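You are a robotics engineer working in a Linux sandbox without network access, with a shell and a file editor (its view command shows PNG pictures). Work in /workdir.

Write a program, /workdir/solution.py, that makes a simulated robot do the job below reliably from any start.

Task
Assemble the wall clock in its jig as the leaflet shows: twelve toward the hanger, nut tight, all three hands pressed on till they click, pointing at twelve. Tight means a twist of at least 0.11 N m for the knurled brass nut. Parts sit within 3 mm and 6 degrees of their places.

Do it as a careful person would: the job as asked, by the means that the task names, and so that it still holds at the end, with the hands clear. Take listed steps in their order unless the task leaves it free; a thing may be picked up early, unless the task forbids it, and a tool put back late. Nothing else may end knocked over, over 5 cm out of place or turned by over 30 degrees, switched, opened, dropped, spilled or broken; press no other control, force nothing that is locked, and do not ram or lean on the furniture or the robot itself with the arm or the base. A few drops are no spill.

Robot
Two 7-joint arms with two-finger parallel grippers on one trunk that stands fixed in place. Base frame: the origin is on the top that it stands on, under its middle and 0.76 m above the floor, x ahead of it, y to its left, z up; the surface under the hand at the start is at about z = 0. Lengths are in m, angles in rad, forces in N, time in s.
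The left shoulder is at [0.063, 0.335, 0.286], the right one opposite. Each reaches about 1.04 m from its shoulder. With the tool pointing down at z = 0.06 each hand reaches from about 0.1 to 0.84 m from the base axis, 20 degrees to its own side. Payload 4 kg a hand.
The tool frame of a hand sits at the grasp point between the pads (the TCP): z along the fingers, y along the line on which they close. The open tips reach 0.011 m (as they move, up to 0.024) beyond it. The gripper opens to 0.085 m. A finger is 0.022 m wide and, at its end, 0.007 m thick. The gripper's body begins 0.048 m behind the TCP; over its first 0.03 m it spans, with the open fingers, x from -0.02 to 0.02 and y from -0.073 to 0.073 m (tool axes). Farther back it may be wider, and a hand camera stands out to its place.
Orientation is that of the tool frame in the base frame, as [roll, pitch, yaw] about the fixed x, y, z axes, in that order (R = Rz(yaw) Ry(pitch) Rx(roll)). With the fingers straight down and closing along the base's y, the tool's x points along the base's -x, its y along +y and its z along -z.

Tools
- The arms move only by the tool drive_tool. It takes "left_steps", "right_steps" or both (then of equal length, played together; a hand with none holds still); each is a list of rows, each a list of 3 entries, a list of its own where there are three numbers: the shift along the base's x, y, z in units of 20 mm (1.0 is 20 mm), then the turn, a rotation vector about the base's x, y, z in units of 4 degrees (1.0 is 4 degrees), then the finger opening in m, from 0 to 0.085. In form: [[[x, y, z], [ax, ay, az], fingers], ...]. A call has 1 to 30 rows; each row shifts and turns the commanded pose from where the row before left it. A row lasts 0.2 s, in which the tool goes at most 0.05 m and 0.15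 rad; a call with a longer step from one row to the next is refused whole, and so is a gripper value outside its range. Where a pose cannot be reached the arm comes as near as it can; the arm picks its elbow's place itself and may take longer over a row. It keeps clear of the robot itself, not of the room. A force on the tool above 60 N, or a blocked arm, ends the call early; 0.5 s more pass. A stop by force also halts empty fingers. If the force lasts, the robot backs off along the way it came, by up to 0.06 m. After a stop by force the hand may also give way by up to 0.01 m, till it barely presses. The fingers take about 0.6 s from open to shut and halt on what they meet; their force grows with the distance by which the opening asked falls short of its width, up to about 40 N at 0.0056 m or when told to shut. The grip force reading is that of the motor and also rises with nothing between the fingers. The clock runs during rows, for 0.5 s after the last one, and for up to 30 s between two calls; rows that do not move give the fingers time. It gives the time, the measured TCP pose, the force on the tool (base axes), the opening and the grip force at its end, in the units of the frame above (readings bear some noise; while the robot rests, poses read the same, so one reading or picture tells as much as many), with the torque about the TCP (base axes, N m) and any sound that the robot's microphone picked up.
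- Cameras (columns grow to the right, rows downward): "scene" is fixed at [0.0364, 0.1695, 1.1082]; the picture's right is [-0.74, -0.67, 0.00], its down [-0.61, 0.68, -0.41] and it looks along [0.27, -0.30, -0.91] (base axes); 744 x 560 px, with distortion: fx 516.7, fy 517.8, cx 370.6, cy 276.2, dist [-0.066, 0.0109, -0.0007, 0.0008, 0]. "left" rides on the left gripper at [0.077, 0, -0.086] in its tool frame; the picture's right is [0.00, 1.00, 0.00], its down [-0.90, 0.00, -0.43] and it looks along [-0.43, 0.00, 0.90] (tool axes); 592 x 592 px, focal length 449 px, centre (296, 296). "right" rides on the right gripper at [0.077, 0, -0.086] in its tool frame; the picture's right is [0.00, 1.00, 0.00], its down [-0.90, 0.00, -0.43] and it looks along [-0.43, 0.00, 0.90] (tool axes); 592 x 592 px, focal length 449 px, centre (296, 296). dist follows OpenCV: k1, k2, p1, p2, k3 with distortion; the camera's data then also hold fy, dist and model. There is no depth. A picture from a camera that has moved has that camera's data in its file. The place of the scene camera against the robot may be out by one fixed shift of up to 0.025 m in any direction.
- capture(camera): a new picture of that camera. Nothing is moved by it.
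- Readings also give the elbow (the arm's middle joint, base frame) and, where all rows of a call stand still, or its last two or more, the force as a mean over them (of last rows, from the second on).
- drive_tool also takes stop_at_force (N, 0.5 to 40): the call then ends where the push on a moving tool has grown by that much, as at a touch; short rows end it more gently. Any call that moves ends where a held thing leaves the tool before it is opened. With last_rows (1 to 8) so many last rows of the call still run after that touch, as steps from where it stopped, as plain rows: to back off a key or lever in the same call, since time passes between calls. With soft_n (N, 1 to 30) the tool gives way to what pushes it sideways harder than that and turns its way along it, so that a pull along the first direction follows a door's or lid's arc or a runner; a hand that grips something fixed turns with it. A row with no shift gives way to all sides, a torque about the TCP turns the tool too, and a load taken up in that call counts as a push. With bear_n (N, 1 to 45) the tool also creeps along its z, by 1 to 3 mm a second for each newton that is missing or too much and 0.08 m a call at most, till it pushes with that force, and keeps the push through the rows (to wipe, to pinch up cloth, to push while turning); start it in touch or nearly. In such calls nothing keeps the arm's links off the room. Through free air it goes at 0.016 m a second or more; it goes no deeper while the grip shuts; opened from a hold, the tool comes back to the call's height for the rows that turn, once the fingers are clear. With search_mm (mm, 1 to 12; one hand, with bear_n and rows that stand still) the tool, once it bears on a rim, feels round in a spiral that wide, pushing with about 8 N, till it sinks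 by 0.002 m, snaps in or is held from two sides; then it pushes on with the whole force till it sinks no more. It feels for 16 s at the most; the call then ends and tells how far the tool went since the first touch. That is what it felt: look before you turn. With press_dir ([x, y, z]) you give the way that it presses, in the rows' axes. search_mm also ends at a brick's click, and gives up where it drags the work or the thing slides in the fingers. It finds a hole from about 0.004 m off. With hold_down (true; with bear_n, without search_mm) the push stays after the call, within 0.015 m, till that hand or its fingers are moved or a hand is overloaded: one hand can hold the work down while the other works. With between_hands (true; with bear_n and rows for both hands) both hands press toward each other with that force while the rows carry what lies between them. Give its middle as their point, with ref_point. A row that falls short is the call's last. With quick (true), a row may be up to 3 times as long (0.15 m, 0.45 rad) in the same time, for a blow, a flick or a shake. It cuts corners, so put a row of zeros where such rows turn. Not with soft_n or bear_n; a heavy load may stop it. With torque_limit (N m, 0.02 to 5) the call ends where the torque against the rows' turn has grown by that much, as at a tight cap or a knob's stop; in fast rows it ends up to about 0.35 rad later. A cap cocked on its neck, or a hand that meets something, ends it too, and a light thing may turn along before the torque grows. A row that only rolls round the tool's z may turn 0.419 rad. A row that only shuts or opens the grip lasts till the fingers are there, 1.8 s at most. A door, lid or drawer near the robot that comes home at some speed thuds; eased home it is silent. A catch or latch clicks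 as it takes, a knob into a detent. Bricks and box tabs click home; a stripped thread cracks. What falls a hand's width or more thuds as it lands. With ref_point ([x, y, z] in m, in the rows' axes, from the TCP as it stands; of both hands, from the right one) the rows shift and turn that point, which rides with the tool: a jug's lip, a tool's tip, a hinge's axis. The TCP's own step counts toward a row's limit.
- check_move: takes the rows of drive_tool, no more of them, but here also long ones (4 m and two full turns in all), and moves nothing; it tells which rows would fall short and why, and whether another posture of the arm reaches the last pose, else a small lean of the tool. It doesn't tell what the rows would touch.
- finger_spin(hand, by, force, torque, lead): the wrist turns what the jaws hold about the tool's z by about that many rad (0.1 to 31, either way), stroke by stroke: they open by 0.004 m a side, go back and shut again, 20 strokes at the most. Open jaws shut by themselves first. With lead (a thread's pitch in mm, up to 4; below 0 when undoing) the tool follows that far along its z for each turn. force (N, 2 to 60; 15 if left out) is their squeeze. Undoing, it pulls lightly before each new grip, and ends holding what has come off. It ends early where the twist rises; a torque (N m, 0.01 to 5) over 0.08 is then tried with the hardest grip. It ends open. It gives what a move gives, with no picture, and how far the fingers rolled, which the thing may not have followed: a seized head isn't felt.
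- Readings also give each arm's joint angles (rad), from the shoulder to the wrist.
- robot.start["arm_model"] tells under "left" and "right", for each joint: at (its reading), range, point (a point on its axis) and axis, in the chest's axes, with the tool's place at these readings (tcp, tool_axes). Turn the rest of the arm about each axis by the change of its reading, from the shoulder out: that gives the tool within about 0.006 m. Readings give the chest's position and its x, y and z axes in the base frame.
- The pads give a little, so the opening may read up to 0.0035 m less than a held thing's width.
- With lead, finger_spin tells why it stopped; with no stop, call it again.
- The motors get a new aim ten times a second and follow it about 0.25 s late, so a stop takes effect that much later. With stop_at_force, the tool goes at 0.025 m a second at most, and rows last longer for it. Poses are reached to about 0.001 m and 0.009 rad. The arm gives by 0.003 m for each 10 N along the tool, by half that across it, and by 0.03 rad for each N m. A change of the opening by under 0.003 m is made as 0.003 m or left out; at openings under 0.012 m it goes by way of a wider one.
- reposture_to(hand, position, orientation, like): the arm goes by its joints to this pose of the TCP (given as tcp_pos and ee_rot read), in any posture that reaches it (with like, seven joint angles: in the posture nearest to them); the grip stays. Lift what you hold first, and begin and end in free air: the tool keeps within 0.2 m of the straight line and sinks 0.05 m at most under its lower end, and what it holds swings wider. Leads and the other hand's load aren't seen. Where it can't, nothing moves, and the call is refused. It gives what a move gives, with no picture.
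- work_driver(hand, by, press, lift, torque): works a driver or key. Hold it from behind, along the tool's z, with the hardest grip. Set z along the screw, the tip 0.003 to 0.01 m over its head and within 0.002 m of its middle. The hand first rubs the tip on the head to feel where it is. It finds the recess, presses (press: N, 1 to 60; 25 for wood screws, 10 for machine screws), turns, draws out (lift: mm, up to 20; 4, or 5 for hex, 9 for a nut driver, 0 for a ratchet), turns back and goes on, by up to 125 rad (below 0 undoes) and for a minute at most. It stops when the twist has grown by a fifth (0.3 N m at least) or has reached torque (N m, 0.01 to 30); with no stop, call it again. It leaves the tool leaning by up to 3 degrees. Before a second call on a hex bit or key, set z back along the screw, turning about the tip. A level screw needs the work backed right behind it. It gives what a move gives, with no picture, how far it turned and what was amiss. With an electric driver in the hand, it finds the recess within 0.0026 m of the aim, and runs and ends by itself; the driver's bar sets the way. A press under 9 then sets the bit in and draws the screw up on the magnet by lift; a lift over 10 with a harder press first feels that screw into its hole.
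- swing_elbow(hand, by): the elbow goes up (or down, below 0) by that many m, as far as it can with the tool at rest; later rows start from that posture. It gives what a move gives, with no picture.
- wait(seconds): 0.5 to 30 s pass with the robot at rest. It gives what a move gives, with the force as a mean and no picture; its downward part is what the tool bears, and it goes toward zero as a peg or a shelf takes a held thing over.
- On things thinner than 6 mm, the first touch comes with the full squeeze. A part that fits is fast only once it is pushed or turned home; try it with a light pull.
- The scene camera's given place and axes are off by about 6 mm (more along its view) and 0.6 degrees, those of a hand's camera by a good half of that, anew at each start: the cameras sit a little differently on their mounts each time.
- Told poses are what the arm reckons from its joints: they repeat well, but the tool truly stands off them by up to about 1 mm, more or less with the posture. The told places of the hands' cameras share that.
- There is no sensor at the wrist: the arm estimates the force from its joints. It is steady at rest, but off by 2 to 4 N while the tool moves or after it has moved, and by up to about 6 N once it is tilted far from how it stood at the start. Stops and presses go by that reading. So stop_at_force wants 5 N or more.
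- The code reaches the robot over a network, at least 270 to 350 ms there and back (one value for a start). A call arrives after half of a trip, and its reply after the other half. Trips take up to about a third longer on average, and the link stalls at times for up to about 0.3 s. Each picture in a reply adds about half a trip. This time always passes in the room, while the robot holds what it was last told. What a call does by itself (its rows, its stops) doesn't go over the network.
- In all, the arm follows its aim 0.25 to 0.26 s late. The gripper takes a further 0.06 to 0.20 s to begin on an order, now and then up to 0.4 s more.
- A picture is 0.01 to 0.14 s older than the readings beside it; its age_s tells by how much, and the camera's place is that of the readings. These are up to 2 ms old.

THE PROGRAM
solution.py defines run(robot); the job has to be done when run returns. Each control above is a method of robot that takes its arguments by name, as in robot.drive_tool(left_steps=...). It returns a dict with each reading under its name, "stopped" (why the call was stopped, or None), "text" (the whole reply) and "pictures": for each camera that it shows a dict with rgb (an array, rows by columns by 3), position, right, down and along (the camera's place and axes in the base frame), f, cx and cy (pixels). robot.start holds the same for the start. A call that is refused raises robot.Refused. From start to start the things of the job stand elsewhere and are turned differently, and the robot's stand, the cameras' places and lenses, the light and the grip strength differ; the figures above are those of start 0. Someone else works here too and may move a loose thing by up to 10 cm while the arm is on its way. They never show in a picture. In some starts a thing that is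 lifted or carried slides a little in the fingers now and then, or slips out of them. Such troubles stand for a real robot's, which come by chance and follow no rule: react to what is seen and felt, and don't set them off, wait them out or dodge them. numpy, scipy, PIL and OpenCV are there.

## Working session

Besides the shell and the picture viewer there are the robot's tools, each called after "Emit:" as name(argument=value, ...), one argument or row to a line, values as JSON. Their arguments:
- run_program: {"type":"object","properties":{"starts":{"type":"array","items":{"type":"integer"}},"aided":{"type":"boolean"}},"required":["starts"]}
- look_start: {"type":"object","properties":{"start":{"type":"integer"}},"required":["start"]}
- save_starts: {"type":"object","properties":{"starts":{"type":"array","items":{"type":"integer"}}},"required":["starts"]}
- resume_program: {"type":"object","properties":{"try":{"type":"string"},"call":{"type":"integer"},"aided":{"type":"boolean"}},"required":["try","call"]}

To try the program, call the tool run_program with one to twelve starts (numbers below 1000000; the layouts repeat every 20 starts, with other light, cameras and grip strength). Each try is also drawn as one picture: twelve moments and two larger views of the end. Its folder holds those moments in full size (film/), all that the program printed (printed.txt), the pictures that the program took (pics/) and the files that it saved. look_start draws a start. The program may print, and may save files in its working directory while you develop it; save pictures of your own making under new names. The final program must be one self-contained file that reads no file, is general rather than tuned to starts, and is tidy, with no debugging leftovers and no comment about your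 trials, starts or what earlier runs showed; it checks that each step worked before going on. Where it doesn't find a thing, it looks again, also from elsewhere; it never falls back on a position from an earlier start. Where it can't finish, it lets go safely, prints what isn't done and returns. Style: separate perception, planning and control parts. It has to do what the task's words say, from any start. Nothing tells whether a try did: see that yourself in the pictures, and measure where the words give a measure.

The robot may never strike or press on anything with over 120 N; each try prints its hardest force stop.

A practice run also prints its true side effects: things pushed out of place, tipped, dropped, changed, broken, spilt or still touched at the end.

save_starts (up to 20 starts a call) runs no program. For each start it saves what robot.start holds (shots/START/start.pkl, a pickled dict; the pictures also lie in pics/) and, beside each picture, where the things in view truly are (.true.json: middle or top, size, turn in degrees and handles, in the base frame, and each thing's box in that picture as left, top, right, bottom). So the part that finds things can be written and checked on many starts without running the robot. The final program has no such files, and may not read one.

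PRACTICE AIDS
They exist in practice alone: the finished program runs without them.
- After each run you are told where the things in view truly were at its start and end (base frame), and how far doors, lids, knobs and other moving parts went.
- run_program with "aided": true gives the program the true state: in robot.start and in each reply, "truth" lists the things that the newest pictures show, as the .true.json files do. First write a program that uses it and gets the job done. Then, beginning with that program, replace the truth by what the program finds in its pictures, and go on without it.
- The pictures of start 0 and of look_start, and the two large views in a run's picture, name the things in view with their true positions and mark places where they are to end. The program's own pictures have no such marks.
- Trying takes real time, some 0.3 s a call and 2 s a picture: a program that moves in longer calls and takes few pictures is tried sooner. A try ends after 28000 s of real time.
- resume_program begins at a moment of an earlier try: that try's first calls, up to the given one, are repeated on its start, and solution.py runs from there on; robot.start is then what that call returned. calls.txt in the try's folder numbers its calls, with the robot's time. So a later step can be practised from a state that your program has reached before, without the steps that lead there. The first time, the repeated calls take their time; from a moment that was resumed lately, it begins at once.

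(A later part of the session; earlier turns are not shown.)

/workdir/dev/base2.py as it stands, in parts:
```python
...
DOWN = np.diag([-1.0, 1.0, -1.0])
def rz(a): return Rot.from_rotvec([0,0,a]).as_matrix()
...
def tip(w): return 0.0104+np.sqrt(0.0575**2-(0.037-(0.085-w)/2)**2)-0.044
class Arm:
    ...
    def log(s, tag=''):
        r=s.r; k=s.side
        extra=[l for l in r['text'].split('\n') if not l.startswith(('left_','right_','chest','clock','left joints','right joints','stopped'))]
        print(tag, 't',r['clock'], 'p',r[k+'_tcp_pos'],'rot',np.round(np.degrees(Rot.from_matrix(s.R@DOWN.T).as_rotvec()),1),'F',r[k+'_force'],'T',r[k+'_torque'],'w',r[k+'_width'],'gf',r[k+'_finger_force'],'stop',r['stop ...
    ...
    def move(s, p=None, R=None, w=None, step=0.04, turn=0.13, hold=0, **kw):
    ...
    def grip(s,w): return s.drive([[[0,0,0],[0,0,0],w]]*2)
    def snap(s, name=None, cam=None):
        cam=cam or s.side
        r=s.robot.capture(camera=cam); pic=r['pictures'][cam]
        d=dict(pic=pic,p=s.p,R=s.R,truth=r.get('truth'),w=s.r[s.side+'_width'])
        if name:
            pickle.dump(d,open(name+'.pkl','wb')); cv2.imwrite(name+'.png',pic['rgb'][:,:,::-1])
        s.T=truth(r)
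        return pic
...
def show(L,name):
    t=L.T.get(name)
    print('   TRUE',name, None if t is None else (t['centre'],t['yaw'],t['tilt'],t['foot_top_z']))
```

View /workdir/view/a.png

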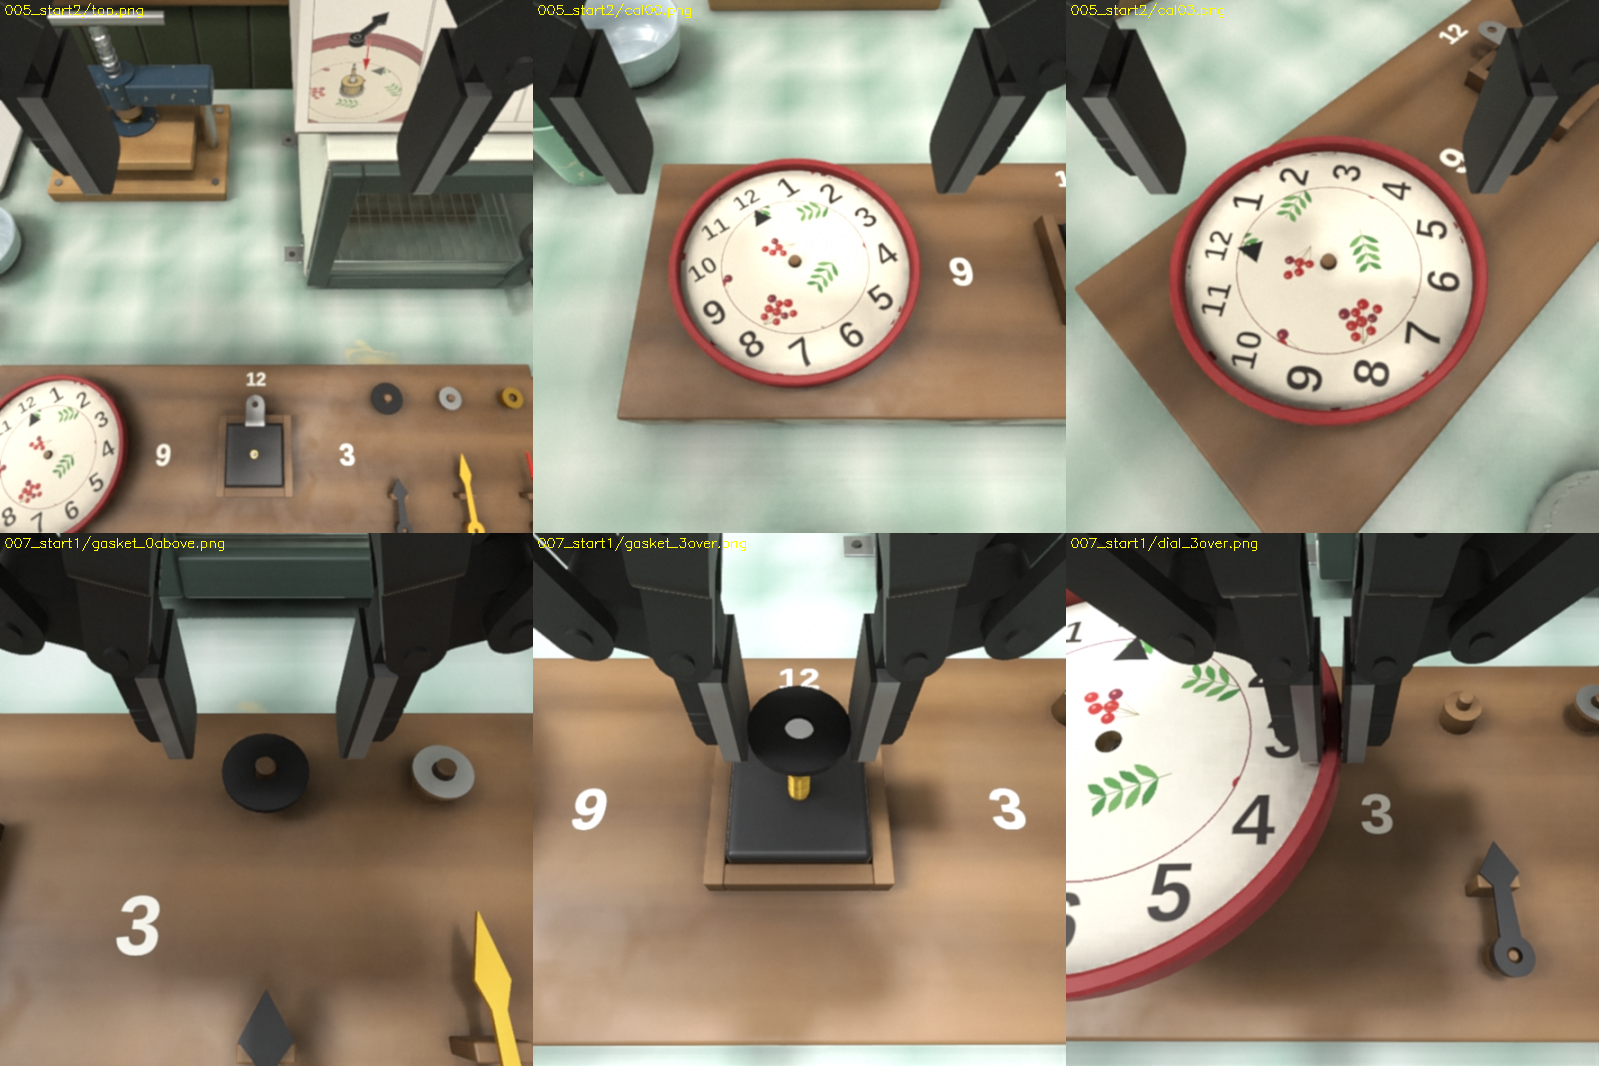

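```bash
cd /workdir; python - <<'EOF'
import pickle,glob,numpy as np,os
from scipy.spatial.transform import Rotation as Rot
np.set_printoptions(precision=2,suppress=True,linewidth=200)
for f in sorted(glob.glob('runs/010_start1/*.pkl')+glob.glob('runs/005_start2/*.pkl')+glob.glob('runs/007_start1/dial*.pkl'),key=os.path.getmtime):
    d=pickle.load(open(f,'rb')); 
    if 'pic' not in d: continue
    p=d['pic']; C=np.array([p['right'],p['down'],p['along']]).T
    m=d['R'].T@(np.array(p['position'])-d['p']); Cm=d['R'].T@C
    print(f[5:30].ljust(26), d['p'], m*1000, np.degrees(Rot.from_matrix(Cm).as_euler('xyz')), p.get('age_s'))
print(list(p))
EOF
python - <<'EOF'
import json
d=json.load(open('/workdir/shots/1/pics/000_scene.true.json'))
for t in (d if isinstance(d,list) else d['things']): print(t)
EOF
```

```text
005_start2/top.pkl         [0.33 0.12 0.4 ] [ 75.83   0.68 -86.65] [-25.35   0.01  90.01] 0.015
005_start2/cal00.pkl       [0.22 0.33 0.19] [ 76.4    0.56 -85.8 ] [-25.45   0.13  89.9 ] 0.017
005_start2/cal01.pkl       [0.29 0.39 0.15] [ 76.17   0.98 -86.05] [-25.51   0.    90.01] 0.02
005_start2/cal02.pkl       [0.29 0.26 0.15] [ 75.9    1.17 -86.4 ] [-25.48  -0.03  89.93] 0.022
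005_start2/cal03.pkl       [0.25 0.34 0.15] [ 76.43   1.38 -86.58] [-25.39  -0.06  89.93] 0.043
005_start2/cal04.pkl       [0.25 0.34 0.15] [ 77.6    0.77 -86.2 ] [-25.49  -0.07  89.92] 0.043
005_start2/cal05.pkl       [0.25 0.31 0.16] [ 77.81   0.94 -86.3 ] [-25.55  -0.07  89.98] 0.014
005_start2/cal06.pkl       [0.25 0.34 0.16] [ 77.19   1.02 -86.46] [-25.23  -0.08  89.99] 0.039
005_start2/cal07.pkl       [0.25 0.34 0.16] [ 77.72   0.93 -86.2 ] [-25.51  -0.03  90.  ] 0.032
005_start2/cal08.pkl       [0.28 0.33 0.16] [ 76.24   0.81 -86.53] [-25.42  -0.03  90.04] 0.034
005_start2/cal09.pkl       [0.25 0.33 0.15] [ 75.74   0.36 -86.47] [-25.38  -0.04  90.  ] 0.036
007_start1/dial_0above.pk  [0.35 0.27 0.1 ] [ 75.61   1.42 -86.35] [-25.47  -0.16  89.92] 0.077
007_start1/dial_1grip.pkl  [0.35 0.27 0.08] [ 75.62   1.06 -86.45] [-25.45  -0.07  89.93] 0.081
007_start1/dial_2lift.pkl  [0.35 0.27 0.09] [ 75.78   1.   -86.46] [-25.45  -0.11  89.91] 0.092
007_start1/dial_2up.pkl    [0.35 0.27 0.13] [ 75.4    0.74 -85.83] [-25.4    0.01  89.92] 0.081
007_start1/dial_3over.pkl  [0.3  0.06 0.13] [ 76.5    2.01 -86.69] [-25.55  -0.25  89.82] 0.086
007_start1/dial_4_90.pkl   [0.31 0.06 0.11] [ 76.02   1.58 -86.35] [-25.44  -0.14  89.9 ] 0.074
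007_start1/dial_4_83.pkl   [0.3  0.06 0.11] [ 76.32   1.71 -86.55] [-25.44  -0.02  89.91] 0.084
007_start1/dial_4_77.pkl   [0.3  0.06 0.1 ] [ 76.22   1.41 -86.65] [-25.44  -0.02  89.89] 0.095
007_start1/dial_4_63.pkl   [0.3  0.06 0.09] [ 76.12   1.76 -86.34] [-25.47  -0.1   89.89] 0.096
007_start1/dial_5done.pkl  [0.3  0.06 0.14] [ 76.06   1.46 -86.  ] [-25.36  -0.01  89.91] 0.099
010_start1/hour_1grip.pkl  [ 0.24 -0.    0.08] [ 76.17   1.48 -86.35] [-25.54  -0.03  89.95] 0.099
010_start1/hour_2lift.pkl  [ 0.24 -0.    0.09] [ 76.37   1.87 -86.14] [-25.52  -0.1   89.95] 0.1
010_start1/hour_3over.pkl  [0.3  0.13 0.12] [ 76.07   0.93 -86.25] [-25.53   0.13  89.84] 0.075
010_start1/hour_4.pkl      [0.3  0.13 0.1 ] [ 76.48   1.42 -86.55] [-25.52  -0.05  89.86] 0.09
010_start1/hour_4r.pkl     [0.3  0.13 0.1 ] [ 76.47   1.67 -86.64] [-25.52  -0.06  89.97] 0.091
010_start1/hour_4s.pkl     [0.31 0.13 0.12] [ 76.4    1.81 -86.2 ] [-25.44  -0.04  89.94] 0.077
010_start1/hour_4t.pkl     [0.31 0.13 0.12] [ 76.57   1.81 -86.24] [-25.52  -0.03  89.93] 0.085
010_start1/hour_4u.pkl     [0.31 0.13 0.11] [ 76.27   1.61 -86.35] [-25.5   -0.03  89.92] 0.09
010_start1/hour_4p.pkl     [0.31 0.13 0.11] [ 76.5    1.49 -86.4 ] [-25.5   -0.02  89.93] 0.1
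010_start1/hour_5done.pkl  [0.3  0.13 0.14] [ 76.47   1.11 -86.05] [-25.51  -0.03  89.92] 0.086
010_start1/minute_1grip.p  [ 0.24 -0.07  0.08] [ 76.2    1.41 -86.11] [-25.46  -0.07  89.93] 0.072
010_start1/minute_2lift.p  [ 0.24 -0.07  0.09] [ 76.4    1.11 -86.1 ] [-25.49  -0.06  89.93] 0.069
010_start1/minute_3over.p  [0.3  0.13 0.12] [ 76.47   1.11 -86.15] [-25.59   0.03  89.92] 0.087
010_start1/minute_4.pkl    [0.3  0.13 0.11] [ 76.2    1.38 -86.4 ] [-25.44  -0.11  89.94] 0.096
010_start1/minute_4r.pkl   [0.3  0.13 0.11] [ 76.2    1.48 -86.4 ] [-25.45  -0.11  89.94] 0.097
010_start1/minute_4s.pkl   [0.31 0.13 0.12] [ 76.6    1.61 -86.31] [-25.48  -0.    89.93] 0.073
010_start1/minute_4t.pkl   [0.3  0.13 0.12] [ 76.4    1.88 -86.6 ] [-25.45  -0.1   89.93] 0.095
010_start1/minute_4u.pkl   [0.31 0.13 0.11] [ 76.4    1.88 -86.4 ] [-25.44  -0.11  89.94] 0.095
010_start1/minute_4p.pkl   [0.31 0.13 0.11] [ 76.23   1.51 -86.26] [-25.48  -0.11  89.93] 0.086
010_start1/minute_5done.p  [0.3  0.13 0.14] [ 76.3    1.58 -86.5 ] [-25.47  -0.11  89.92] 0.085
010_start1/second_1grip.p  [ 0.24 -0.13  0.08] [ 76.25   1.56 -86.4 ] [-25.46  -0.06  89.9 ] 0.09
010_start1/second_2lift.p  [ 0.24 -0.13  0.09] [ 76.45   1.56 -86.1 ] [-25.47  -0.1   89.88] 0.101
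010_start1/second_3over.p  [0.3  0.13 0.12] [ 76.3    1.84 -86.39] [-25.46  -0.1   89.92] 0.084
010_start1/second_4.pkl    [0.3  0.13 0.11] [ 76.4    1.34 -86.5 ] [-25.47  -0.11  89.91] 0.083
010_start1/second_4r.pkl   [0.3  0.13 0.11] [ 76.4    1.44 -86.6 ] [-25.47  -0.12  89.9 ] 0.094
010_start1/second_4s.pkl   [0.3  0.13 0.12] [ 76.1    1.67 -86.  ] [-25.48   0.02  89.89] 0.07
010_start1/second_4t.pkl   [0.3  0.13 0.12] [ 76.1    1.74 -85.99] [-25.45  -0.09  89.9 ] 0.071
010_start1/second_4u.pkl   [0.3  0.13 0.12] [ 76.1    1.44 -86.5 ] [-25.47  -0.1   89.9 ] 0.099
010_start1/second_4p.pkl   [0.3  0.13 0.12] [ 75.96   1.25 -86.4 ] [-25.46  -0.02  89.84] 0.072
010_start1/second_5done.p  [0.3  0.13 0.14] [ 76.4    1.48 -86.5 ] [-25.48  -0.1   89.87] 0.092
['position', 'right', 'down', 'along', 'f', 'cx', 'cy', 'age_s', 'rgb']
{'name': 'rubber gasket', 'centre': [0.357, -0.005, 0.054], 'size': [0.032, 0.032, 0.003], 'yaw': -90.0, 'tilt': 0, 'foot_top_z': [0.052, 0.055], 'box': [368, 280, 384, 295]}
{'name': 'berry clock dial', 'centre': [0.305, 0.33, 0.057], 'size': [0.15, 0.15, 0.014], 'yaw': -55.0, 'tilt': 0, 'foot_top_z': [0.05, 0.064], 'box': [180, 219, 253, 289]}
{'name': 'steel washer', 'centre': [0.357, -0.07, 0.053], 'size': [0.022, 0.022, 0.002], 'yaw': -90.0, 'tilt': 0, 'foot_top_z': [0.052, 0.054], 'box': [401, 293, 412, 304]}
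{'name': 'knurled brass nut', 'centre': [0.357, -0.132, 0.054], 'size': [0.02, 0.02, 0.008], 'yaw': -90.0, 'tilt': 0, 'foot_top_z': [0.05, 0.058], 'box': [429, 304, 440, 314]}
{'name': 'hour hand', 'centre': [0.26, -0.005, 0.057], 'size': [0.015, 0.049, 0.006], 'yaw': -90.0, 'tilt': 0, 'foot_top_z': [0.054, 0.06], 'box': [352, 319, 365, 341]}
{'name': 'minute hand', 'centre': [0.271, -0.069, 0.057], 'size': [0.014, 0.07, 0.006], 'yaw': -90.0, 'tilt': 0, 'foot_top_z': [0.054, 0.06], 'box': [381, 321, 396, 352]}
{'name': 'second hand', 'centre': [0.271, -0.132, 0.058], 'size': [0.014, 0.071, 0.008], 'yaw': -90.0, 'tilt': 0, 'foot_top_z': [0.054, 0.062], 'box': [411, 331, 427, 364]}
{'name': 'leaflet', 'centre': [0.63, -0.115, 0.373], 'size': [0.42, 0.193, 0.265], 'yaw': -90.0, 'tilt': 0, 'foot_top_z': [0.24, 0.505], 'box': [361, -2, 649, 230]}
{'name': 'drying box door', 'centre': [0.501, -0.076, 0.127], 'handles': [[0.46, -0.186, 0.127]], 'moves': 'turns', 'axis': [0.0, 0.0, -1.0], 'pivot': [0.496, 0.068, 0.016], 'now': 0.0, 'shut_open': [0.0, 110.0], 'box': [368, 173, 487, 252]}
{'name': 'clock movement', 'centre': [0.318, 0.13, 0.066], 'size': [0.056, 0.082, 0.052], 'yaw': -90.0, 'tilt': 0, 'foot_top_z': [0.04, 0.092], 'box': [288, 263, 323, 305]}
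{'name': 'drying box plug', 'centre': [0.42, -0.448, 0.16], 'size': [0.036, 0.04, 0.043], 'yaw': 180.0, 'tilt': 90, 'foot_top_z': [0.14, 0.18], 'box': [595, 308, 615, 331]}
{'name': 'drying box knob', 'centre': [0.494, -0.254, 0.08], 'handles': [[0.49, -0.254, 0.08]], 'moves': 'turns', 'axis': [1.0, 0.0, 0.0], 'pivot': [0.51, -0.254, 0.08], 'now': -35.0, 'shut_open': [-35.0, 35.0]}
{'name': 'clock work board', 'centre': [0.305, 0.13, 0.03], 'size': [0.6, 0.18, 0.059], 'yaw': -90.0, 'tilt': 0, 'foot_top_z': [0.0, 0.059], 'box': [157, 204, 457, 385]}
{'name': 'drying box cord', 'centre': [0.471, -0.39, 0.031], 'corners': [[0.57, -0.301, 0.04], [0.57, -0.301, 0.04], [0.412, -0.434, 0.038], [0.417, -0.437, 0.088]], 'top_z': 0.13, 'box': [580, 325, 595, 340]}
```

```bash
cd /workdir; cat > dev/aid4.py <<'EOF'
def pick(L,name,xy,ztip,dia,yaw=0,open_by=0.012,squeeze=0.003):
    R=rz(yaw)@DOWN
    L.move([*L.cp[:2],max(L.cp[2],0.135)])
    L.move([*xy,0.135],R,w=dia+open_by)
    L.move([*xy,0.10],R)
    L.move([*xy,ztip+tip(dia)],R,step=0.01,stop_at_force=8); L.log(name+' down')
    L.grip(max(0,dia-squeeze)); L.log(name+' gripped')
    L.move(L.cp+[0,0,0.015],step=0.005); L.log(name+' lifted')
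def run(robot):
    L=Arm(robot,'left'); B=np.array([0.305,0.13])
    L.w=0.03
    for name,y,zs,wp in [('hour',-0.135,0.076,0.007),('minute',-0.199,0.082,0.006),('second',-0.262,0.088,0.0)]:
        pick(L,name,B+[-0.062,y],0.0552,0.014,squeeze=0.014)
        t=tip(0.014)
        L.move([*L.cp[:2],0.098+t]); L.move([*B,0.098+t])
        for off in [(0,0),(0,0.7),(0,-0.7),(0.7,0),(-0.7,0),(0,1.3),(0,-1.3),(1.3,0),(-1.3,0),(0,2),(0,-2),(2,0),(-2,0),(0,0)]:
            P=B+np.array(off)/1000
            L.move([*P,0.096+t])
            L.move([*P,zs-0.003+t],step=0.003,stop_at_force=5); L.cp[:2]=P; L.n=4
            print(name,off,'at',np.round((L.p[:2]-B)*1000,1),'bottom',round((L.p[2]-t-0.0012)*1000,1),L.F,L.r['stopped'] is not None)
            if off!=(0,0): L.move([*P,0.096+t],step=0.01)
        L.snap(name+'_4'); show(L,name+' hand')
        L.grip(0.022)
        L.move([*B,0.1+t])
        L.grip(wp)
        L.move([*B,zs+t],step=0.003,stop_at_force=5); L.log('touch')
        L.move(L.cp+[0,0,-0.012],step=0.001,stop_at_force=24); L.log('press')
        L.move([*B,0.14]); L.grip(0.026); L.snap(name+'_5done'); show(L,name+' hand')
EOF
cat dev/base2.py dev/aid4.py > solution.py
```

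```text
(no output)
```

Emit:
resume_program(
  try="008_start1",
  call=101,
  aided=true,
)

```text
start 1: the program ran to its end; ended at 519 s after 171 calls; force stops 0; side effects: none; picture: runs/011_start1/film.png
truly, at the start (base frame, m): rubber gasket middle [0.357, -0.005, 0.054], turned -90.0 degrees; berry clock dial middle [0.305, 0.33, 0.057], turned -55.0 degrees; steel washer middle [0.357, -0.07, 0.053], turned -90.0 degrees; knurled brass nut middle [0.357, -0.132, 0.054], turned -90.0 degrees; hour hand middle [0.26, -0.005, 0.057], turned -90.0 degrees; minute hand middle [0.271, -0.069, 0.057], turned -90.0 degrees; second hand middle [0.271, -0.132, 0.058], turned -90.0 degrees; leaflet middle [0.63, -0.115, 0.373], turned -90.0 degrees; drying box door middle [0.501, -0.076, 0.127], turned to 0.0 degrees (shut 0.0, open 110.0); clock movement middle [0.318, 0.13, 0.066], turned -90.0 degrees; drying box plug middle [0.42, -0.448, 0.16], turned 180.0 degrees; drying box knob middle [0.494, -0.254, 0.08], turned to -35.0 degrees (shut -35.0, open 35.0); clock work board middle [0.305, 0.13, 0.03], turned -90.0 degrees; drying box cord middle [0.471, -0.39, 0.031]
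truly, at the end (base frame, m): berry clock dial middle [0.305, 0.13, 0.067], turned -93.0 degrees; steel washer middle [0.306, 0.13, 0.066], turned -92.0 degrees; knurled brass nut middle [0.306, 0.13, 0.071], turned -101.0 degrees; hour hand middle [0.323, 0.13, 0.079], turned -90.0 degrees; minute hand middle [0.334, 0.13, 0.085], turned -90.0 degrees; second hand middle [0.334, 0.13, 0.092], turned -90.0 degrees; clock work board middle [0.305, 0.13, 0.03], turned -90.0 degrees; drying box door middle [0.501, -0.076, 0.127], turned to 0.0 degrees (shut 0.0, open 110.0); leaflet middle [0.63, -0.115, 0.373], turned -90.0 degrees; mixing cup middle [0.432, 0.508, 0.035], turned -90.0 degrees; drying box knob middle [0.494, -0.254, 0.08], turned to -35.0 degrees (shut -35.0, open 35.0)
truly, parts that move: drying box door turns from 0 (shut) to 110 (open) degrees: 0 at the start, 0 to 0 on the way, 0 at the end; drying box knob turns from -35 (shut) to 35 (open) degrees: -35 at the start, -35 to -35 on the way, -35 at the end; press ram slides from 0 (shut) to 36 (open) mm: 0 at the start, 0 to 0 on the way, 0 at the end; press plate slides from 0 (shut) to 14 (open) mm: -0 at the start, -0 to -0 on the way, -0 at the end
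s asked; the commanded pose now lies on the row's line, as far along as the tool got []
press t 444.2 p [0.3057, 0.1302, 0.1122] rot [0.  0.2 0.1] F [-1.5, 0.5, 0.9] T [0.0, 0.09, -0.05] w 0.0021 gf 11.8 stop stopped in row 12 (left hand): the force on the tool changed by as much as was asked; the commanded pose now lies on the row's line, as far along as the tool got ['heard: snap']
   TRUE minute hand ([0.333, 0.129, 0.085], -91.0, 0, [0.082, 0.088])
second down t 453.1 p [0.2426, -0.1315, 0.0789] rot [-0.1  0.1  0.1] F [-0.8, -1.2, 1.0] T [0.34, 0.03, 0.3] w 0.026 gf 0.1 stop None []
second gripped t 454.5 p [0.2428, -0.1315, 0.0791] rot [-0.1  0.1  0.1] F [-1.3, -1.8, 0.8] T [0.36, -0.05, 0.27] w 0.014 gf 23.3 stop None []
second lifted t 455.9 p [0.2435, -0.1322, 0.0935] rot [-0.1  0.1  0.1] F [-1.8, -0.4, -1.4] T [0.04, -0.09, -0.07] w 0.014 gf 23.0 stop None []
second (0, 0) at [ 0.6 -0.2] bottom 88.5 [-1.6 -0.8  1.3] True
second (0, 0.7) at [0.3 0.5] bottom 88.6 [-0.9  0.8  1. ] True
second (0, -0.7) at [ 0.5 -0.7] bottom 88.5 [-2.   0.7  0.7] True
second (0.7, 0) at [0.6 0.1] bottom 88.7 [-3.   0.8 -0.2] True
second (-0.7, 0) at [-0.2  0. ] bottom 88.5 [ 0.2 -0.4  2.4] True
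second (0, 1.3) at [0.1 1. ] bottom 88.3 [-0.8 -0.5  1.7] True
second (0, -1.3) at [ 0.4 -1.2] bottom 91.0 [-0.8  0.   1.8] True
second (1.3, 0) at [0.5 0.2] bottom 88.3 [-1.1 -0.2 -0.3] True
second (-1.3, 0) at [-1.   0.2] bottom 88.5 [-0.8 -0.6  2.4] True
second (0, 2) at [-0.1  1.9] bottom 90.5 [-0.8  0.5  0.2] True
second (0, -2) at [ 0.3 -2. ] bottom 91.1 [-2.1  0.3  0.5] True
second (2, 0) at [ 2.5 -0.2] bottom 91.1 [-1.1  0.3  1.3] True
second (-2, 0) at [-1.1 -0.2] bottom 90.4 [ 1.2  0.  -0.8] True
second (0, 0) at [0.1 0.2] bottom 88.3 [-1.   0.2  0.6] True
   TRUE second hand ([0.334, 0.13, 0.093], -90.0, 0, [0.089, 0.097])
touch t 512.7 p [0.3051, 0.1302, 0.1216] rot [-0.1 -0.2 -0. ] F [-1.2, -0.6, 0.9] T [0.24, 0.02, -0.03] w 0.0 gf 13.5 stop stopped in row 3 (left hand): the force on the tool changed by as much as was asked; the commanded pose now lies on the row's line, as far along as the tool got []
press t 515.9 p [0.3053, 0.1295, 0.1203] rot [-0.1 -0.2 -0. ] F [-1.8, 0.9, 1.7] T [0.15, -0.13, 0.19] w 0.0 gf 12.9 stop stopped in row 12 (left hand): the force on the tool changed by as much as was asked; the commanded pose now lies on the row's line, as far along as the tool got ['heard: snap']
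   TRUE second hand ([0.334, 0.13, 0.092], -90.0, 0, [0.088, 0.096])
```

```bash
cd /workdir; cut -c1-250 runs/011_start1/printed.txt
```

```text
hour down t 296.6 p [0.2439, -0.0049, 0.0791] rot [-0.   0.1  0. ] F [0.2, 1.4, 0.4] T [-0.23, 0.26, 0.13] w 0.026 gf 0.0 stop None []
hour gripped t 298.2 p [0.2437, -0.0048, 0.0789] rot [-0.   0.1  0. ] F [0.1, 1.3, 0.5] T [-0.22, 0.25, 0.12] w 0.014 gf 23.1 stop None []
hour lifted t 299.6 p [0.2432, -0.0049, 0.0945] rot [-0.   0.1  0. ] F [-0.3, 0.6, -0.6] T [0.07, 0.31, -0.18] w 0.014 gf 22.7 stop None []
hour (0, 0) at [-0.1  0.1] bottom 76.7 [-1.1  1.5  0.9] True
hour (0, 0.7) at [0.1 0.6] bottom 76.8 [-2.7  0.8  1.7] True
hour (0, -0.7) at [-0.4 -0.7] bottom 79.6 [-0.4 -0.4  0.4] True
hour (0.7, 0) at [0.6 0.1] bottom 79.2 [-0.7  0.6 -0.9] True
hour (-0.7, 0) at [-0.7 -0.2] bottom 79.5 [0.1 1.9 0.4] True
hour (0, 1.3) at [0.1 1. ] bottom 85.4 [-1.3 -0.8  0. ] True
hour (0, -1.3) at [-0.2 -0.7] bottom 79.6 [0.4 0.1 0. ] True
hour (1.3, 0) at [ 1.9 -0.1] bottom 85.3 [ 0.2  1.2 -1.3] True
hour (-1.3, 0) at [-1.3  0. ] bottom 85.4 [-1.2  0.2 -0.2] True
hour (0, 2) at [-0.1  1.2] bottom 78.7 [-1.7  0.1  0.2] True
hour (0, -2) at [ 0.5 -1.5] bottom 89.8 [-1.6  2.1  0.8] True
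hour (2, 0) at [2.4 0.2] bottom 90.0 [-1.9 -0.1  0.3] True
hour (-2, 0) at [-1.7 -0.1] bottom 85.6 [-0.8  0.6  0.3] True
hour (0, 0) at [-0.3  0.1] bottom 76.6 [-0.5  0.5  1.8] True
   TRUE hour hand ([0.322, 0.13, 0.08], -90.0, 0, [0.077, 0.083])
touch t 364.7 p [0.3052, 0.1298, 0.1073] rot [ 0.1 -0.1  0.1] F [-0.8, 0.4, 2.0] T [0.06, 0.02, 0.1] w 0.0068 gf 0.0 stop stopped in row 7 (left hand): the force on the tool changed by as much as was asked; the commanded pose now lies on the row's li
press t 367.9 p [0.3058, 0.1294, 0.1062] rot [ 0.1 -0.1  0.1] F [-1.0, 0.4, 2.4] T [-0.07, -0.11, 0.1] w 0.0068 gf 0.1 stop stopped in row 12 (left hand): the force on the tool changed by as much as was asked; the commanded pose now lies on the row's
   TRUE hour hand ([0.322, 0.13, 0.079], -90.0, 0, [0.076, 0.082])
minute down t 377.2 p [0.2433, -0.0685, 0.0792] rot [-0.2  0.3  0.1] F [-0.1, -0.6, 0.7] T [0.3, 0.04, -0.06] w 0.0255 gf 0.0 stop None []
minute gripped t 379.6 p [0.2431, -0.0692, 0.0792] rot [-0.1  0.3 -0.4] F [-0.4, 1.8, -0.8] T [0.15, 0.02, 0.0] w 0.014 gf 23.2 stop None []
minute lifted t 381.0 p [0.243, -0.0688, 0.0936] rot [-0.2  0.3 -0.4] F [-2.7, 0.7, -0.5] T [0.02, -0.14, -0.18] w 0.014 gf 23.1 stop None []
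minute (0, 0) at [0.  0.4] bottom 83.0 [-1.1  0.5  1.4] True
minute (0, 0.7) at [0.  0.6] bottom 85.7 [-1.9  1.3  0.5] True
minute (0, -0.7) at [-0.5 -0.5] bottom 83.0 [0.3 1.6 1.3] True
minute (0.7, 0) at [1.  0.1] bottom 85.9 [-1.8  0.8  0. ] True
minute (-0.7, 0) at [-0.4 -0.1] bottom 83.0 [-0.5 -0.3  2.9] True
minute (0, 1.3) at [0.2 1.3] bottom 90.3 [-1.1  0.   0.9] True
minute (0, -1.3) at [ 0.2 -0.8] bottom 90.0 [-0.9  1.4 -0.4] True
minute (1.3, 0) at [ 1.3 -0.2] bottom 86.0 [-1.2 -0.1 -0.4] True
minute (-1.3, 0) at [-0.7  0.2] bottom 89.3 [-1.   0.1 -0.1] True
minute (0, 2) at [0.1 1.6] bottom 86.0 [-0.8  1.2  0.7] True
minute (0, -2) at [ 0.3 -1.8] bottom 91.0 [ 0.1  1.6 -1. ] True
minute (2, 0) at [ 2.  -0.3] bottom 91.1 [-0.3 -0.1  1.5] True
minute (-2, 0) at [-1.3  0.2] bottom 89.7 [-0.2  0.1  1.4] True
minute (0, 0) at [0.3 0.2] bottom 86.0 [-0.6  0.8 -1. ] True
   TRUE minute hand ([0.333, 0.13, 0.089], -90.0, 1, [0.085, 0.092])
touch t 441.0 p [0.3055, 0.1299, 0.1133] rot [-0.1  0.3 -0.4] F [-1.1, -0.6, 2.8] T [0.13, 0.1, 0.1] w 0.0068 gf 0.0 stop stopped in row 6 (left hand): the force on the tool changed by as much as was asked; the commanded pose now lies on the row's li
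press t 444.2 p [0.3057, 0.1302, 0.1122] rot [0.  0.2 0.1] F [-1.5, 0.5, 0.9] T [0.0, 0.09, -0.05] w 0.0021 gf 11.8 stop stopped in row 12 (left hand): the force on the tool changed by as much as was asked; the commanded pose now lies on the row's li
   TRUE minute hand ([0.333, 0.129, 0.085], -91.0, 0, [0.082, 0.088])
second down t 453.1 p [0.2426, -0.1315, 0.0789] rot [-0.1  0.1  0.1] F [-0.8, -1.2, 1.0] T [0.34, 0.03, 0.3] w 0.026 gf 0.1 stop None []
second gripped t 454.5 p [0.2428, -0.1315, 0.0791] rot [-0.1  0.1  0.1] F [-1.3, -1.8, 0.8] T [0.36, -0.05, 0.27] w 0.014 gf 23.3 stop None []
second lifted t 455.9 p [0.2435, -0.1322, 0.0935] rot [-0.1  0.1  0.1] F [-1.8, -0.4, -1.4] T [0.04, -0.09, -0.07] w 0.014 gf 23.0 stop None []
second (0, 0) at [ 0.6 -0.2] bottom 88.5 [-1.6 -0.8  1.3] True
second (0, 0.7) at [0.3 0.5] bottom 88.6 [-0.9  0.8  1. ] True
second (0, -0.7) at [ 0.5 -0.7] bottom 88.5 [-2.   0.7  0.7] True
second (0.7, 0) at [0.6 0.1] bottom 88.7 [-3.   0.8 -0.2] True
second (-0.7, 0) at [-0.2  0. ] bottom 88.5 [ 0.2 -0.4  2.4] True
second (0, 1.3) at [0.1 1. ] bottom 88.3 [-0.8 -0.5  1.7] True
second (0, -1.3) at [ 0.4 -1.2] bottom 91.0 [-0.8  0.   1.8] True
second (1.3, 0) at [0.5 0.2] bottom 88.3 [-1.1 -0.2 -0.3] True
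second (-1.3, 0) at [-1.   0.2] bottom 88.5 [-0.8 -0.6  2.4] True
second (0, 2) at [-0.1  1.9] bottom 90.5 [-0.8  0.5  0.2] True
second (0, -2) at [ 0.3 -2. ] bottom 91.1 [-2.1  0.3  0.5] True
second (2, 0) at [ 2.5 -0.2] bottom 91.1 [-1.1  0.3  1.3] True
second (-2, 0) at [-1.1 -0.2] bottom 90.4 [ 1.2  0.  -0.8] True
second (0, 0) at [0.1 0.2] bottom 88.3 [-1.   0.2  0.6] True
   TRUE second hand ([0.334, 0.13, 0.093], -90.0, 0, [0.089, 0.097])
touch t 512.7 p [0.3051, 0.1302, 0.1216] rot [-0.1 -0.2 -0. ] F [-1.2, -0.6, 0.9] T [0.24, 0.02, -0.03] w 0.0 gf 13.5 stop stopped in row 3 (left hand): the force on the tool changed by as much as was asked; the commanded pose now lies on the row's l
press t 515.9 p [0.3053, 0.1295, 0.1203] rot [-0.1 -0.2 -0. ] F [-1.8, 0.9, 1.7] T [0.15, -0.13, 0.19] w 0.0 gf 12.9 stop stopped in row 12 (left hand): the force on the tool changed by as much as was asked; the commanded pose now lies on the row's l
   TRUE second hand ([0.334, 0.13, 0.092], -90.0, 0, [0.088, 0.096])
```

```bash
cd /workdir; grep -n "^press" runs/011_start1/printed.txt | awk '{print $1,$2,$3,$NF}'; cat > dev/skel.py <<'EOF'
import numpy as np, cv2, pickle
from scipy.spatial.transform import Rotation as Rot
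np.set_printoptions(suppress=True,linewidth=200,precision=4)
DOWN = np.diag([-1.0, 1.0, -1.0])
def rz(a): return Rot.from_rotvec([0,0,a]).as_matrix()
def ry(a): return Rot.from_rotvec([0,a,0]).as_matrix()
def tip(w): return 0.0104+np.sqrt(0.0575**2-(0.037-(0.085-w)/2)**2)-0.044
NAMES={'gasket':'rubber gasket','dial':'berry clock dial','washer':'steel washer','nut':'knurled brass nut','hour':'hour hand','minute':'minute hand','second':'second hand'}
HUB={'hour':0.0175,'minute':0.028,'second':0.0285}
KNOWN={}; LOG=[]
def note(r,tag):
    for t in r.get('truth') or []:
        n=t['name']
        if 'foot_top_z' not in t: continue
        s=(t['centre'],t['yaw'],t['tilt'],t['foot_top_z']); o=KNOWN.get(n)
        if o is None or np.abs(np.array(o['centre'])-t['centre']).max()>0.0015 or abs(o['yaw']-t['yaw'])>1.5 or abs(o['tilt']-t['tilt'])>1.5:
            if o is not None: print('      >>',tag,n,*s)
            KNOWN[n]=t
class Arm:
    def __init__(s, robot, side):
        s.robot=robot; s.side=side; s.r=robot.start; s.w=min(0.085,robot.start[side+'_width']); s.reset()
    def reset(s): s.cp=s.p; s.cR=s.R; s.n=1
    @property
    def p(s): return np.array(s.r[s.side+'_tcp_pos'])
    @property
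    def R(s): return Rot.from_euler('xyz', s.r[s.side+'_ee_rot']).as_matrix()
    @property
    def F(s): return np.array(s.r[s.side+'_force'])
    @property
    def width(s): return s.r[s.side+'_width']
    def extra(s): return [l for l in s.r['text'].split('\n') if not l.startswith(('left_','right_','chest','clock','left joints','right joints','stopped'))]
    def log(s, tag=''):
        r=s.r; k=s.side
        print(tag, 't',r['clock'], 'p',r[k+'_tcp_pos'],'rot',np.round(np.degrees(Rot.from_matrix(s.R@DOWN.T).as_rotvec()),1),'F',r[k+'_force'],'w',r[k+'_width'],'gf',r[k+'_finger_force'],'stop',(r['stopped'] or '')[:70], s.extra())
    def call(s,name,**kw):
        s.r=getattr(s.robot,name)(**kw); s.reset(); return s.r
    def drive(s, rows, **kw):
        s.r=s.robot.drive_tool(**{s.side+'_steps':rows}, **kw); s.w=rows[-1][2]
        vertical=all(abs(r[0][0])+abs(r[0][1])<1e-6 for r in rows)
        for a,b,c in rows:
            s.cp=s.cp+np.array(a)*0.02; s.cR=Rot.from_rotvec(np.radians(4)*np.array(b)).as_matrix()@s.cR
        ex=[l for l in s.extra() if 'snap' not in l]
        if ex or (s.r['stopped'] and 'as much as was asked' not in s.r['stopped']): print('   !!',s.r['clock'],s.r['stopped'],ex,s.p)
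        if s.r['stopped'] and vertical: s.cp[2]=s.p[2]
        elif s.r['stopped'] or 'out of reach' in s.r['text']: s.reset()
        elif np.linalg.norm(np.sum([r[0] for r in rows],0))>0.06 and np.linalg.norm(s.F)<5:
            s.n=min(s.n+1,8); s.cp=s.cp+(s.p-s.cp)/s.n
            s.cR=Rot.from_rotvec(Rot.from_matrix(s.R@s.cR.T).as_rotvec()/s.n).as_matrix()@s.cR
        return s.r
    def move(s, p=None, R=None, w=None, step=0.04, turn=0.13, hold=0, **kw):
        p=s.cp if p is None else np.array(p); R=s.cR if R is None else R; w=s.w if w is None else w
        d=p-s.cp; rv=Rot.from_matrix(R@s.cR.T).as_rotvec()
        n=max(1,int(np.ceil(np.linalg.norm(d)/step)),int(np.ceil(np.linalg.norm(rv)/turn)))
        rows=[[(d/n/0.02).tolist(),(np.degrees(rv)/n/4).tolist(),w]]*n+[[[0,0,0],[0,0,0],w]]*hold
        while rows:
            s.drive(rows[:30],**kw); rows=rows[30:]
            if s.r['stopped']: break
        return s.r
    def up(s,z,**kw): return s.move([*s.cp[:2],z],**kw)
    def grip(s,w): return s.drive([[[0,0,0],[0,0,0],w]]*2)
    def snap(s, name):
        r=s.robot.capture(camera=s.side); pic=dict(r['pictures'][s.side]); s.r=r
        name='%02d_%s'%(len(LOG),name)
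        cv2.imwrite(name+'.png',pic.pop('rgb')[:,:,::-1])
        LOG.append(dict(name=name,pic=pic,p=s.p,R=s.R,cp=s.cp,truth={t['name']:t for t in r.get('truth') or []},w=s.width,q=r[s.side+'_joint angles']))
        pickle.dump(LOG,open('log.pkl','wb')); note(r,name)
def where(k):
    t=KNOWN[NAMES[k]]; a=np.radians(t['yaw']+90); c=np.array(t['centre'][:2])
    return c-HUB.get(k,0)*np.array([np.cos(a),np.sin(a)]),a,t['foot_top_z'][0]
def pick(L,k,dz,dia,wgrip):
    for attempt in range(3):
        c,a,z=where(k); a=a if k in HUB or k=='dial' else 0.0
        off=0.072*np.array([np.sin(a),-np.cos(a)]) if k=='dial' else 0
        L.up(max(L.cp[2],0.135)); L.move([*(c+off),0.135],rz(a)@DOWN,w=0.085 if k=='dial' else 0.06); L.snap(k+'_above')
        c2,a2,z=where(k)
        if np.linalg.norm(c2-c)>0.003: print('MOVED',k,c,c2); continue
        L.move([*(c+off),z+dz+tip(dia)+0.016],w=dia+0.016); L.snap(k+'_near')
        c2,a2,z=where(k)
        if np.linalg.norm(c2-c)>0.003: print('MOVED late',k,c,c2); continue
        L.up(z+dz+tip(dia),step=0.005,stop_at_force=8)
        L.grip(wgrip); L.log(k+' gripped'); L.snap(k+'_grip')
        h=L.p[2]-z
        L.up(L.cp[2]+0.012,step=0.004); L.up(0.098+h); L.snap(k+'_lift')
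        if L.width>dia-0.004: return h
        L.log('LOST'); L.grip(0.06); L.up(0.25); L.snap(k+'_lost')
    raise SystemExit
def inhand(L,k,B):
    t=LOG[-1]['truth'].get(NAMES[k])
    if t is None: return B
    a=np.radians(t['yaw']+90); c=np.array(t['centre'][:2])-HUB.get(k,0)*np.array([np.cos(a),np.sin(a)])
    print('   in hand',k,np.round((c-L.p[:2])*1000,1),t['yaw'],t['tilt'],np.round((t['foot_top_z'][0]-L.p[2])*1000,1),L.width)
    return c-L.p[:2]
def insert(L,k,P,h,zgoal,ok):
    for off in [(0,0),(0,0),(0.8,0),(-0.8,0),(0,0.8),(0,-0.8),(1.2,1.2),(-1.2,1.2),(-1.2,-1.2),(1.2,-1.2)]:
        if off!=(0,0): L.move([*(P+np.array(off)/1000),L.cp[2]])
        L.up(zgoal+h,step=0.003,stop_at_force=5); print('   ins',k,off,round((L.p[2]-h)*1000,1),np.round((L.p[:2]-P)*1000,1))
        if L.p[2]-h<ok: return
        L.up(0.096+h)
def run(robot):
    try: job(robot)
    except SystemExit: print('GAVE UP')
def job(robot):
    note(robot.start,'start')
    L=Arm(robot,'left'); A=Arm(robot,'right')
    A.move([0.36,A.p[1],0.45],DOWN)
    A.move([0.42,-0.30,0.62],ry(-0.7)@DOWN)
    L.call('reposture_to',hand='left',position=[0.25,0.08,0.32],orientation=[np.pi,0,np.pi],like=[0.8,0.2,0,1.6,0,1.3,2.3]); L.snap('overview')
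    B=np.array(KNOWN['clock movement']['centre'])[:2]-[0.013,0]; print('B',B)
    L.move([B[0],B[1]+0.18,0.26],rz(0.2)@DOWN); L.snap('left')
    D=where('dial')[0]
    for dx,dy,z,yaw in [(0.04,0,0.19,15),(0.05,0.03,0.13,20),(0.03,-0.05,0.13,10),(0.02,-0.02,0.13,55),(0.02,0.02,0.14,95),(0.0,-0.02,0.22,70)]:
        L.move([D[0]+dx,D[1]+dy,z],rz(np.radians(yaw))@DOWN); L.snap('cal')
    L.move([B[0]+0.02,B[1],0.135],DOWN); L.snap('shaft')
    L.move([B[0]+0.07,B[1],0.135],DOWN); L.snap('shaft_top')
    L.move([B[0],B[1]-0.19,0.22],DOWN); L.snap('right')
    for k,dz,dia,wg,zgoal,ok in [('gasket',-0.001,0.032,0.028,0.0575,0.062),('dial',0.005,0.006,0,0.057,0.064),('washer',-0.001,0.022,0.0,0.064,0.07),('nut',0.002,0.02,0,0.066,0.0755),
                        ('hour',0.0012,0.014,0,0.073,0.081),('minute',0.0012,0.014,0,0.079,0.087),('second',0.0012,0.014,0,0.085,0.0895)]:
        for attempt in range(3):
            h=pick(L,k,dz,dia,wg)
            P=B+([0,-0.072] if k=='dial' else 0)
            L.move([*P,0.098+h],DOWN,step=0.03); L.snap(k+'_over')
            if L.width>dia-0.004 and np.linalg.norm(L.cp[:2]-P)<0.003: break
            L.log('LOST in carry'); L.grip(0.085); L.up(0.25); L.snap(k+'_lost')
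        else: raise SystemExit
        e=inhand(L,k,B)
        if np.linalg.norm(P+e-B)>0.0015: P=B-e; L.move([*P,L.cp[2]]); L.snap(k+'_over2')
        insert(L,k,P,h,zgoal,ok); L.snap(k+'_in')
        if k=='nut':
            for i in range(5):
                L.call('finger_spin',hand='left',by=[25,9,9,9,9][i],lead=1.0,torque=0.15); L.log('spin'); L.snap('nut_spin')
                if L.r['stopped'] or 'twist' in L.r['text'] or i and abs(zl-L.p[2])<0.0003: break
                zl=L.p[2]
            L.w=L.width
        else: L.grip(dia+0.01 if k!='dial' else 0.022)
        if k in HUB:
            L.move([*B,0.1+tip(0.01)]); L.snap(k+'_loose')
            L.grip(0.008 if k!='second' else 0); 
            if k!='second': L.w=L.width
            L.up(zgoal+0.003+tip(0.01),step=0.003,stop_at_force=5); L.log('touch')
            L.up(L.cp[2]-0.016,step=0.001,stop_at_force=24); L.log('press')
        L.up(0.135); L.move([B[0]+0.02,B[1],0.135],DOWN,w=0.06); L.snap(k+'_done')
    L.move([*B,0.25]); L.snap('end')
EOF
cp dev/skel.py solution.py
```

```text
20:press t 367.9 snap']
41:press t 444.2 snap']
62:press t 515.9 snap']
```

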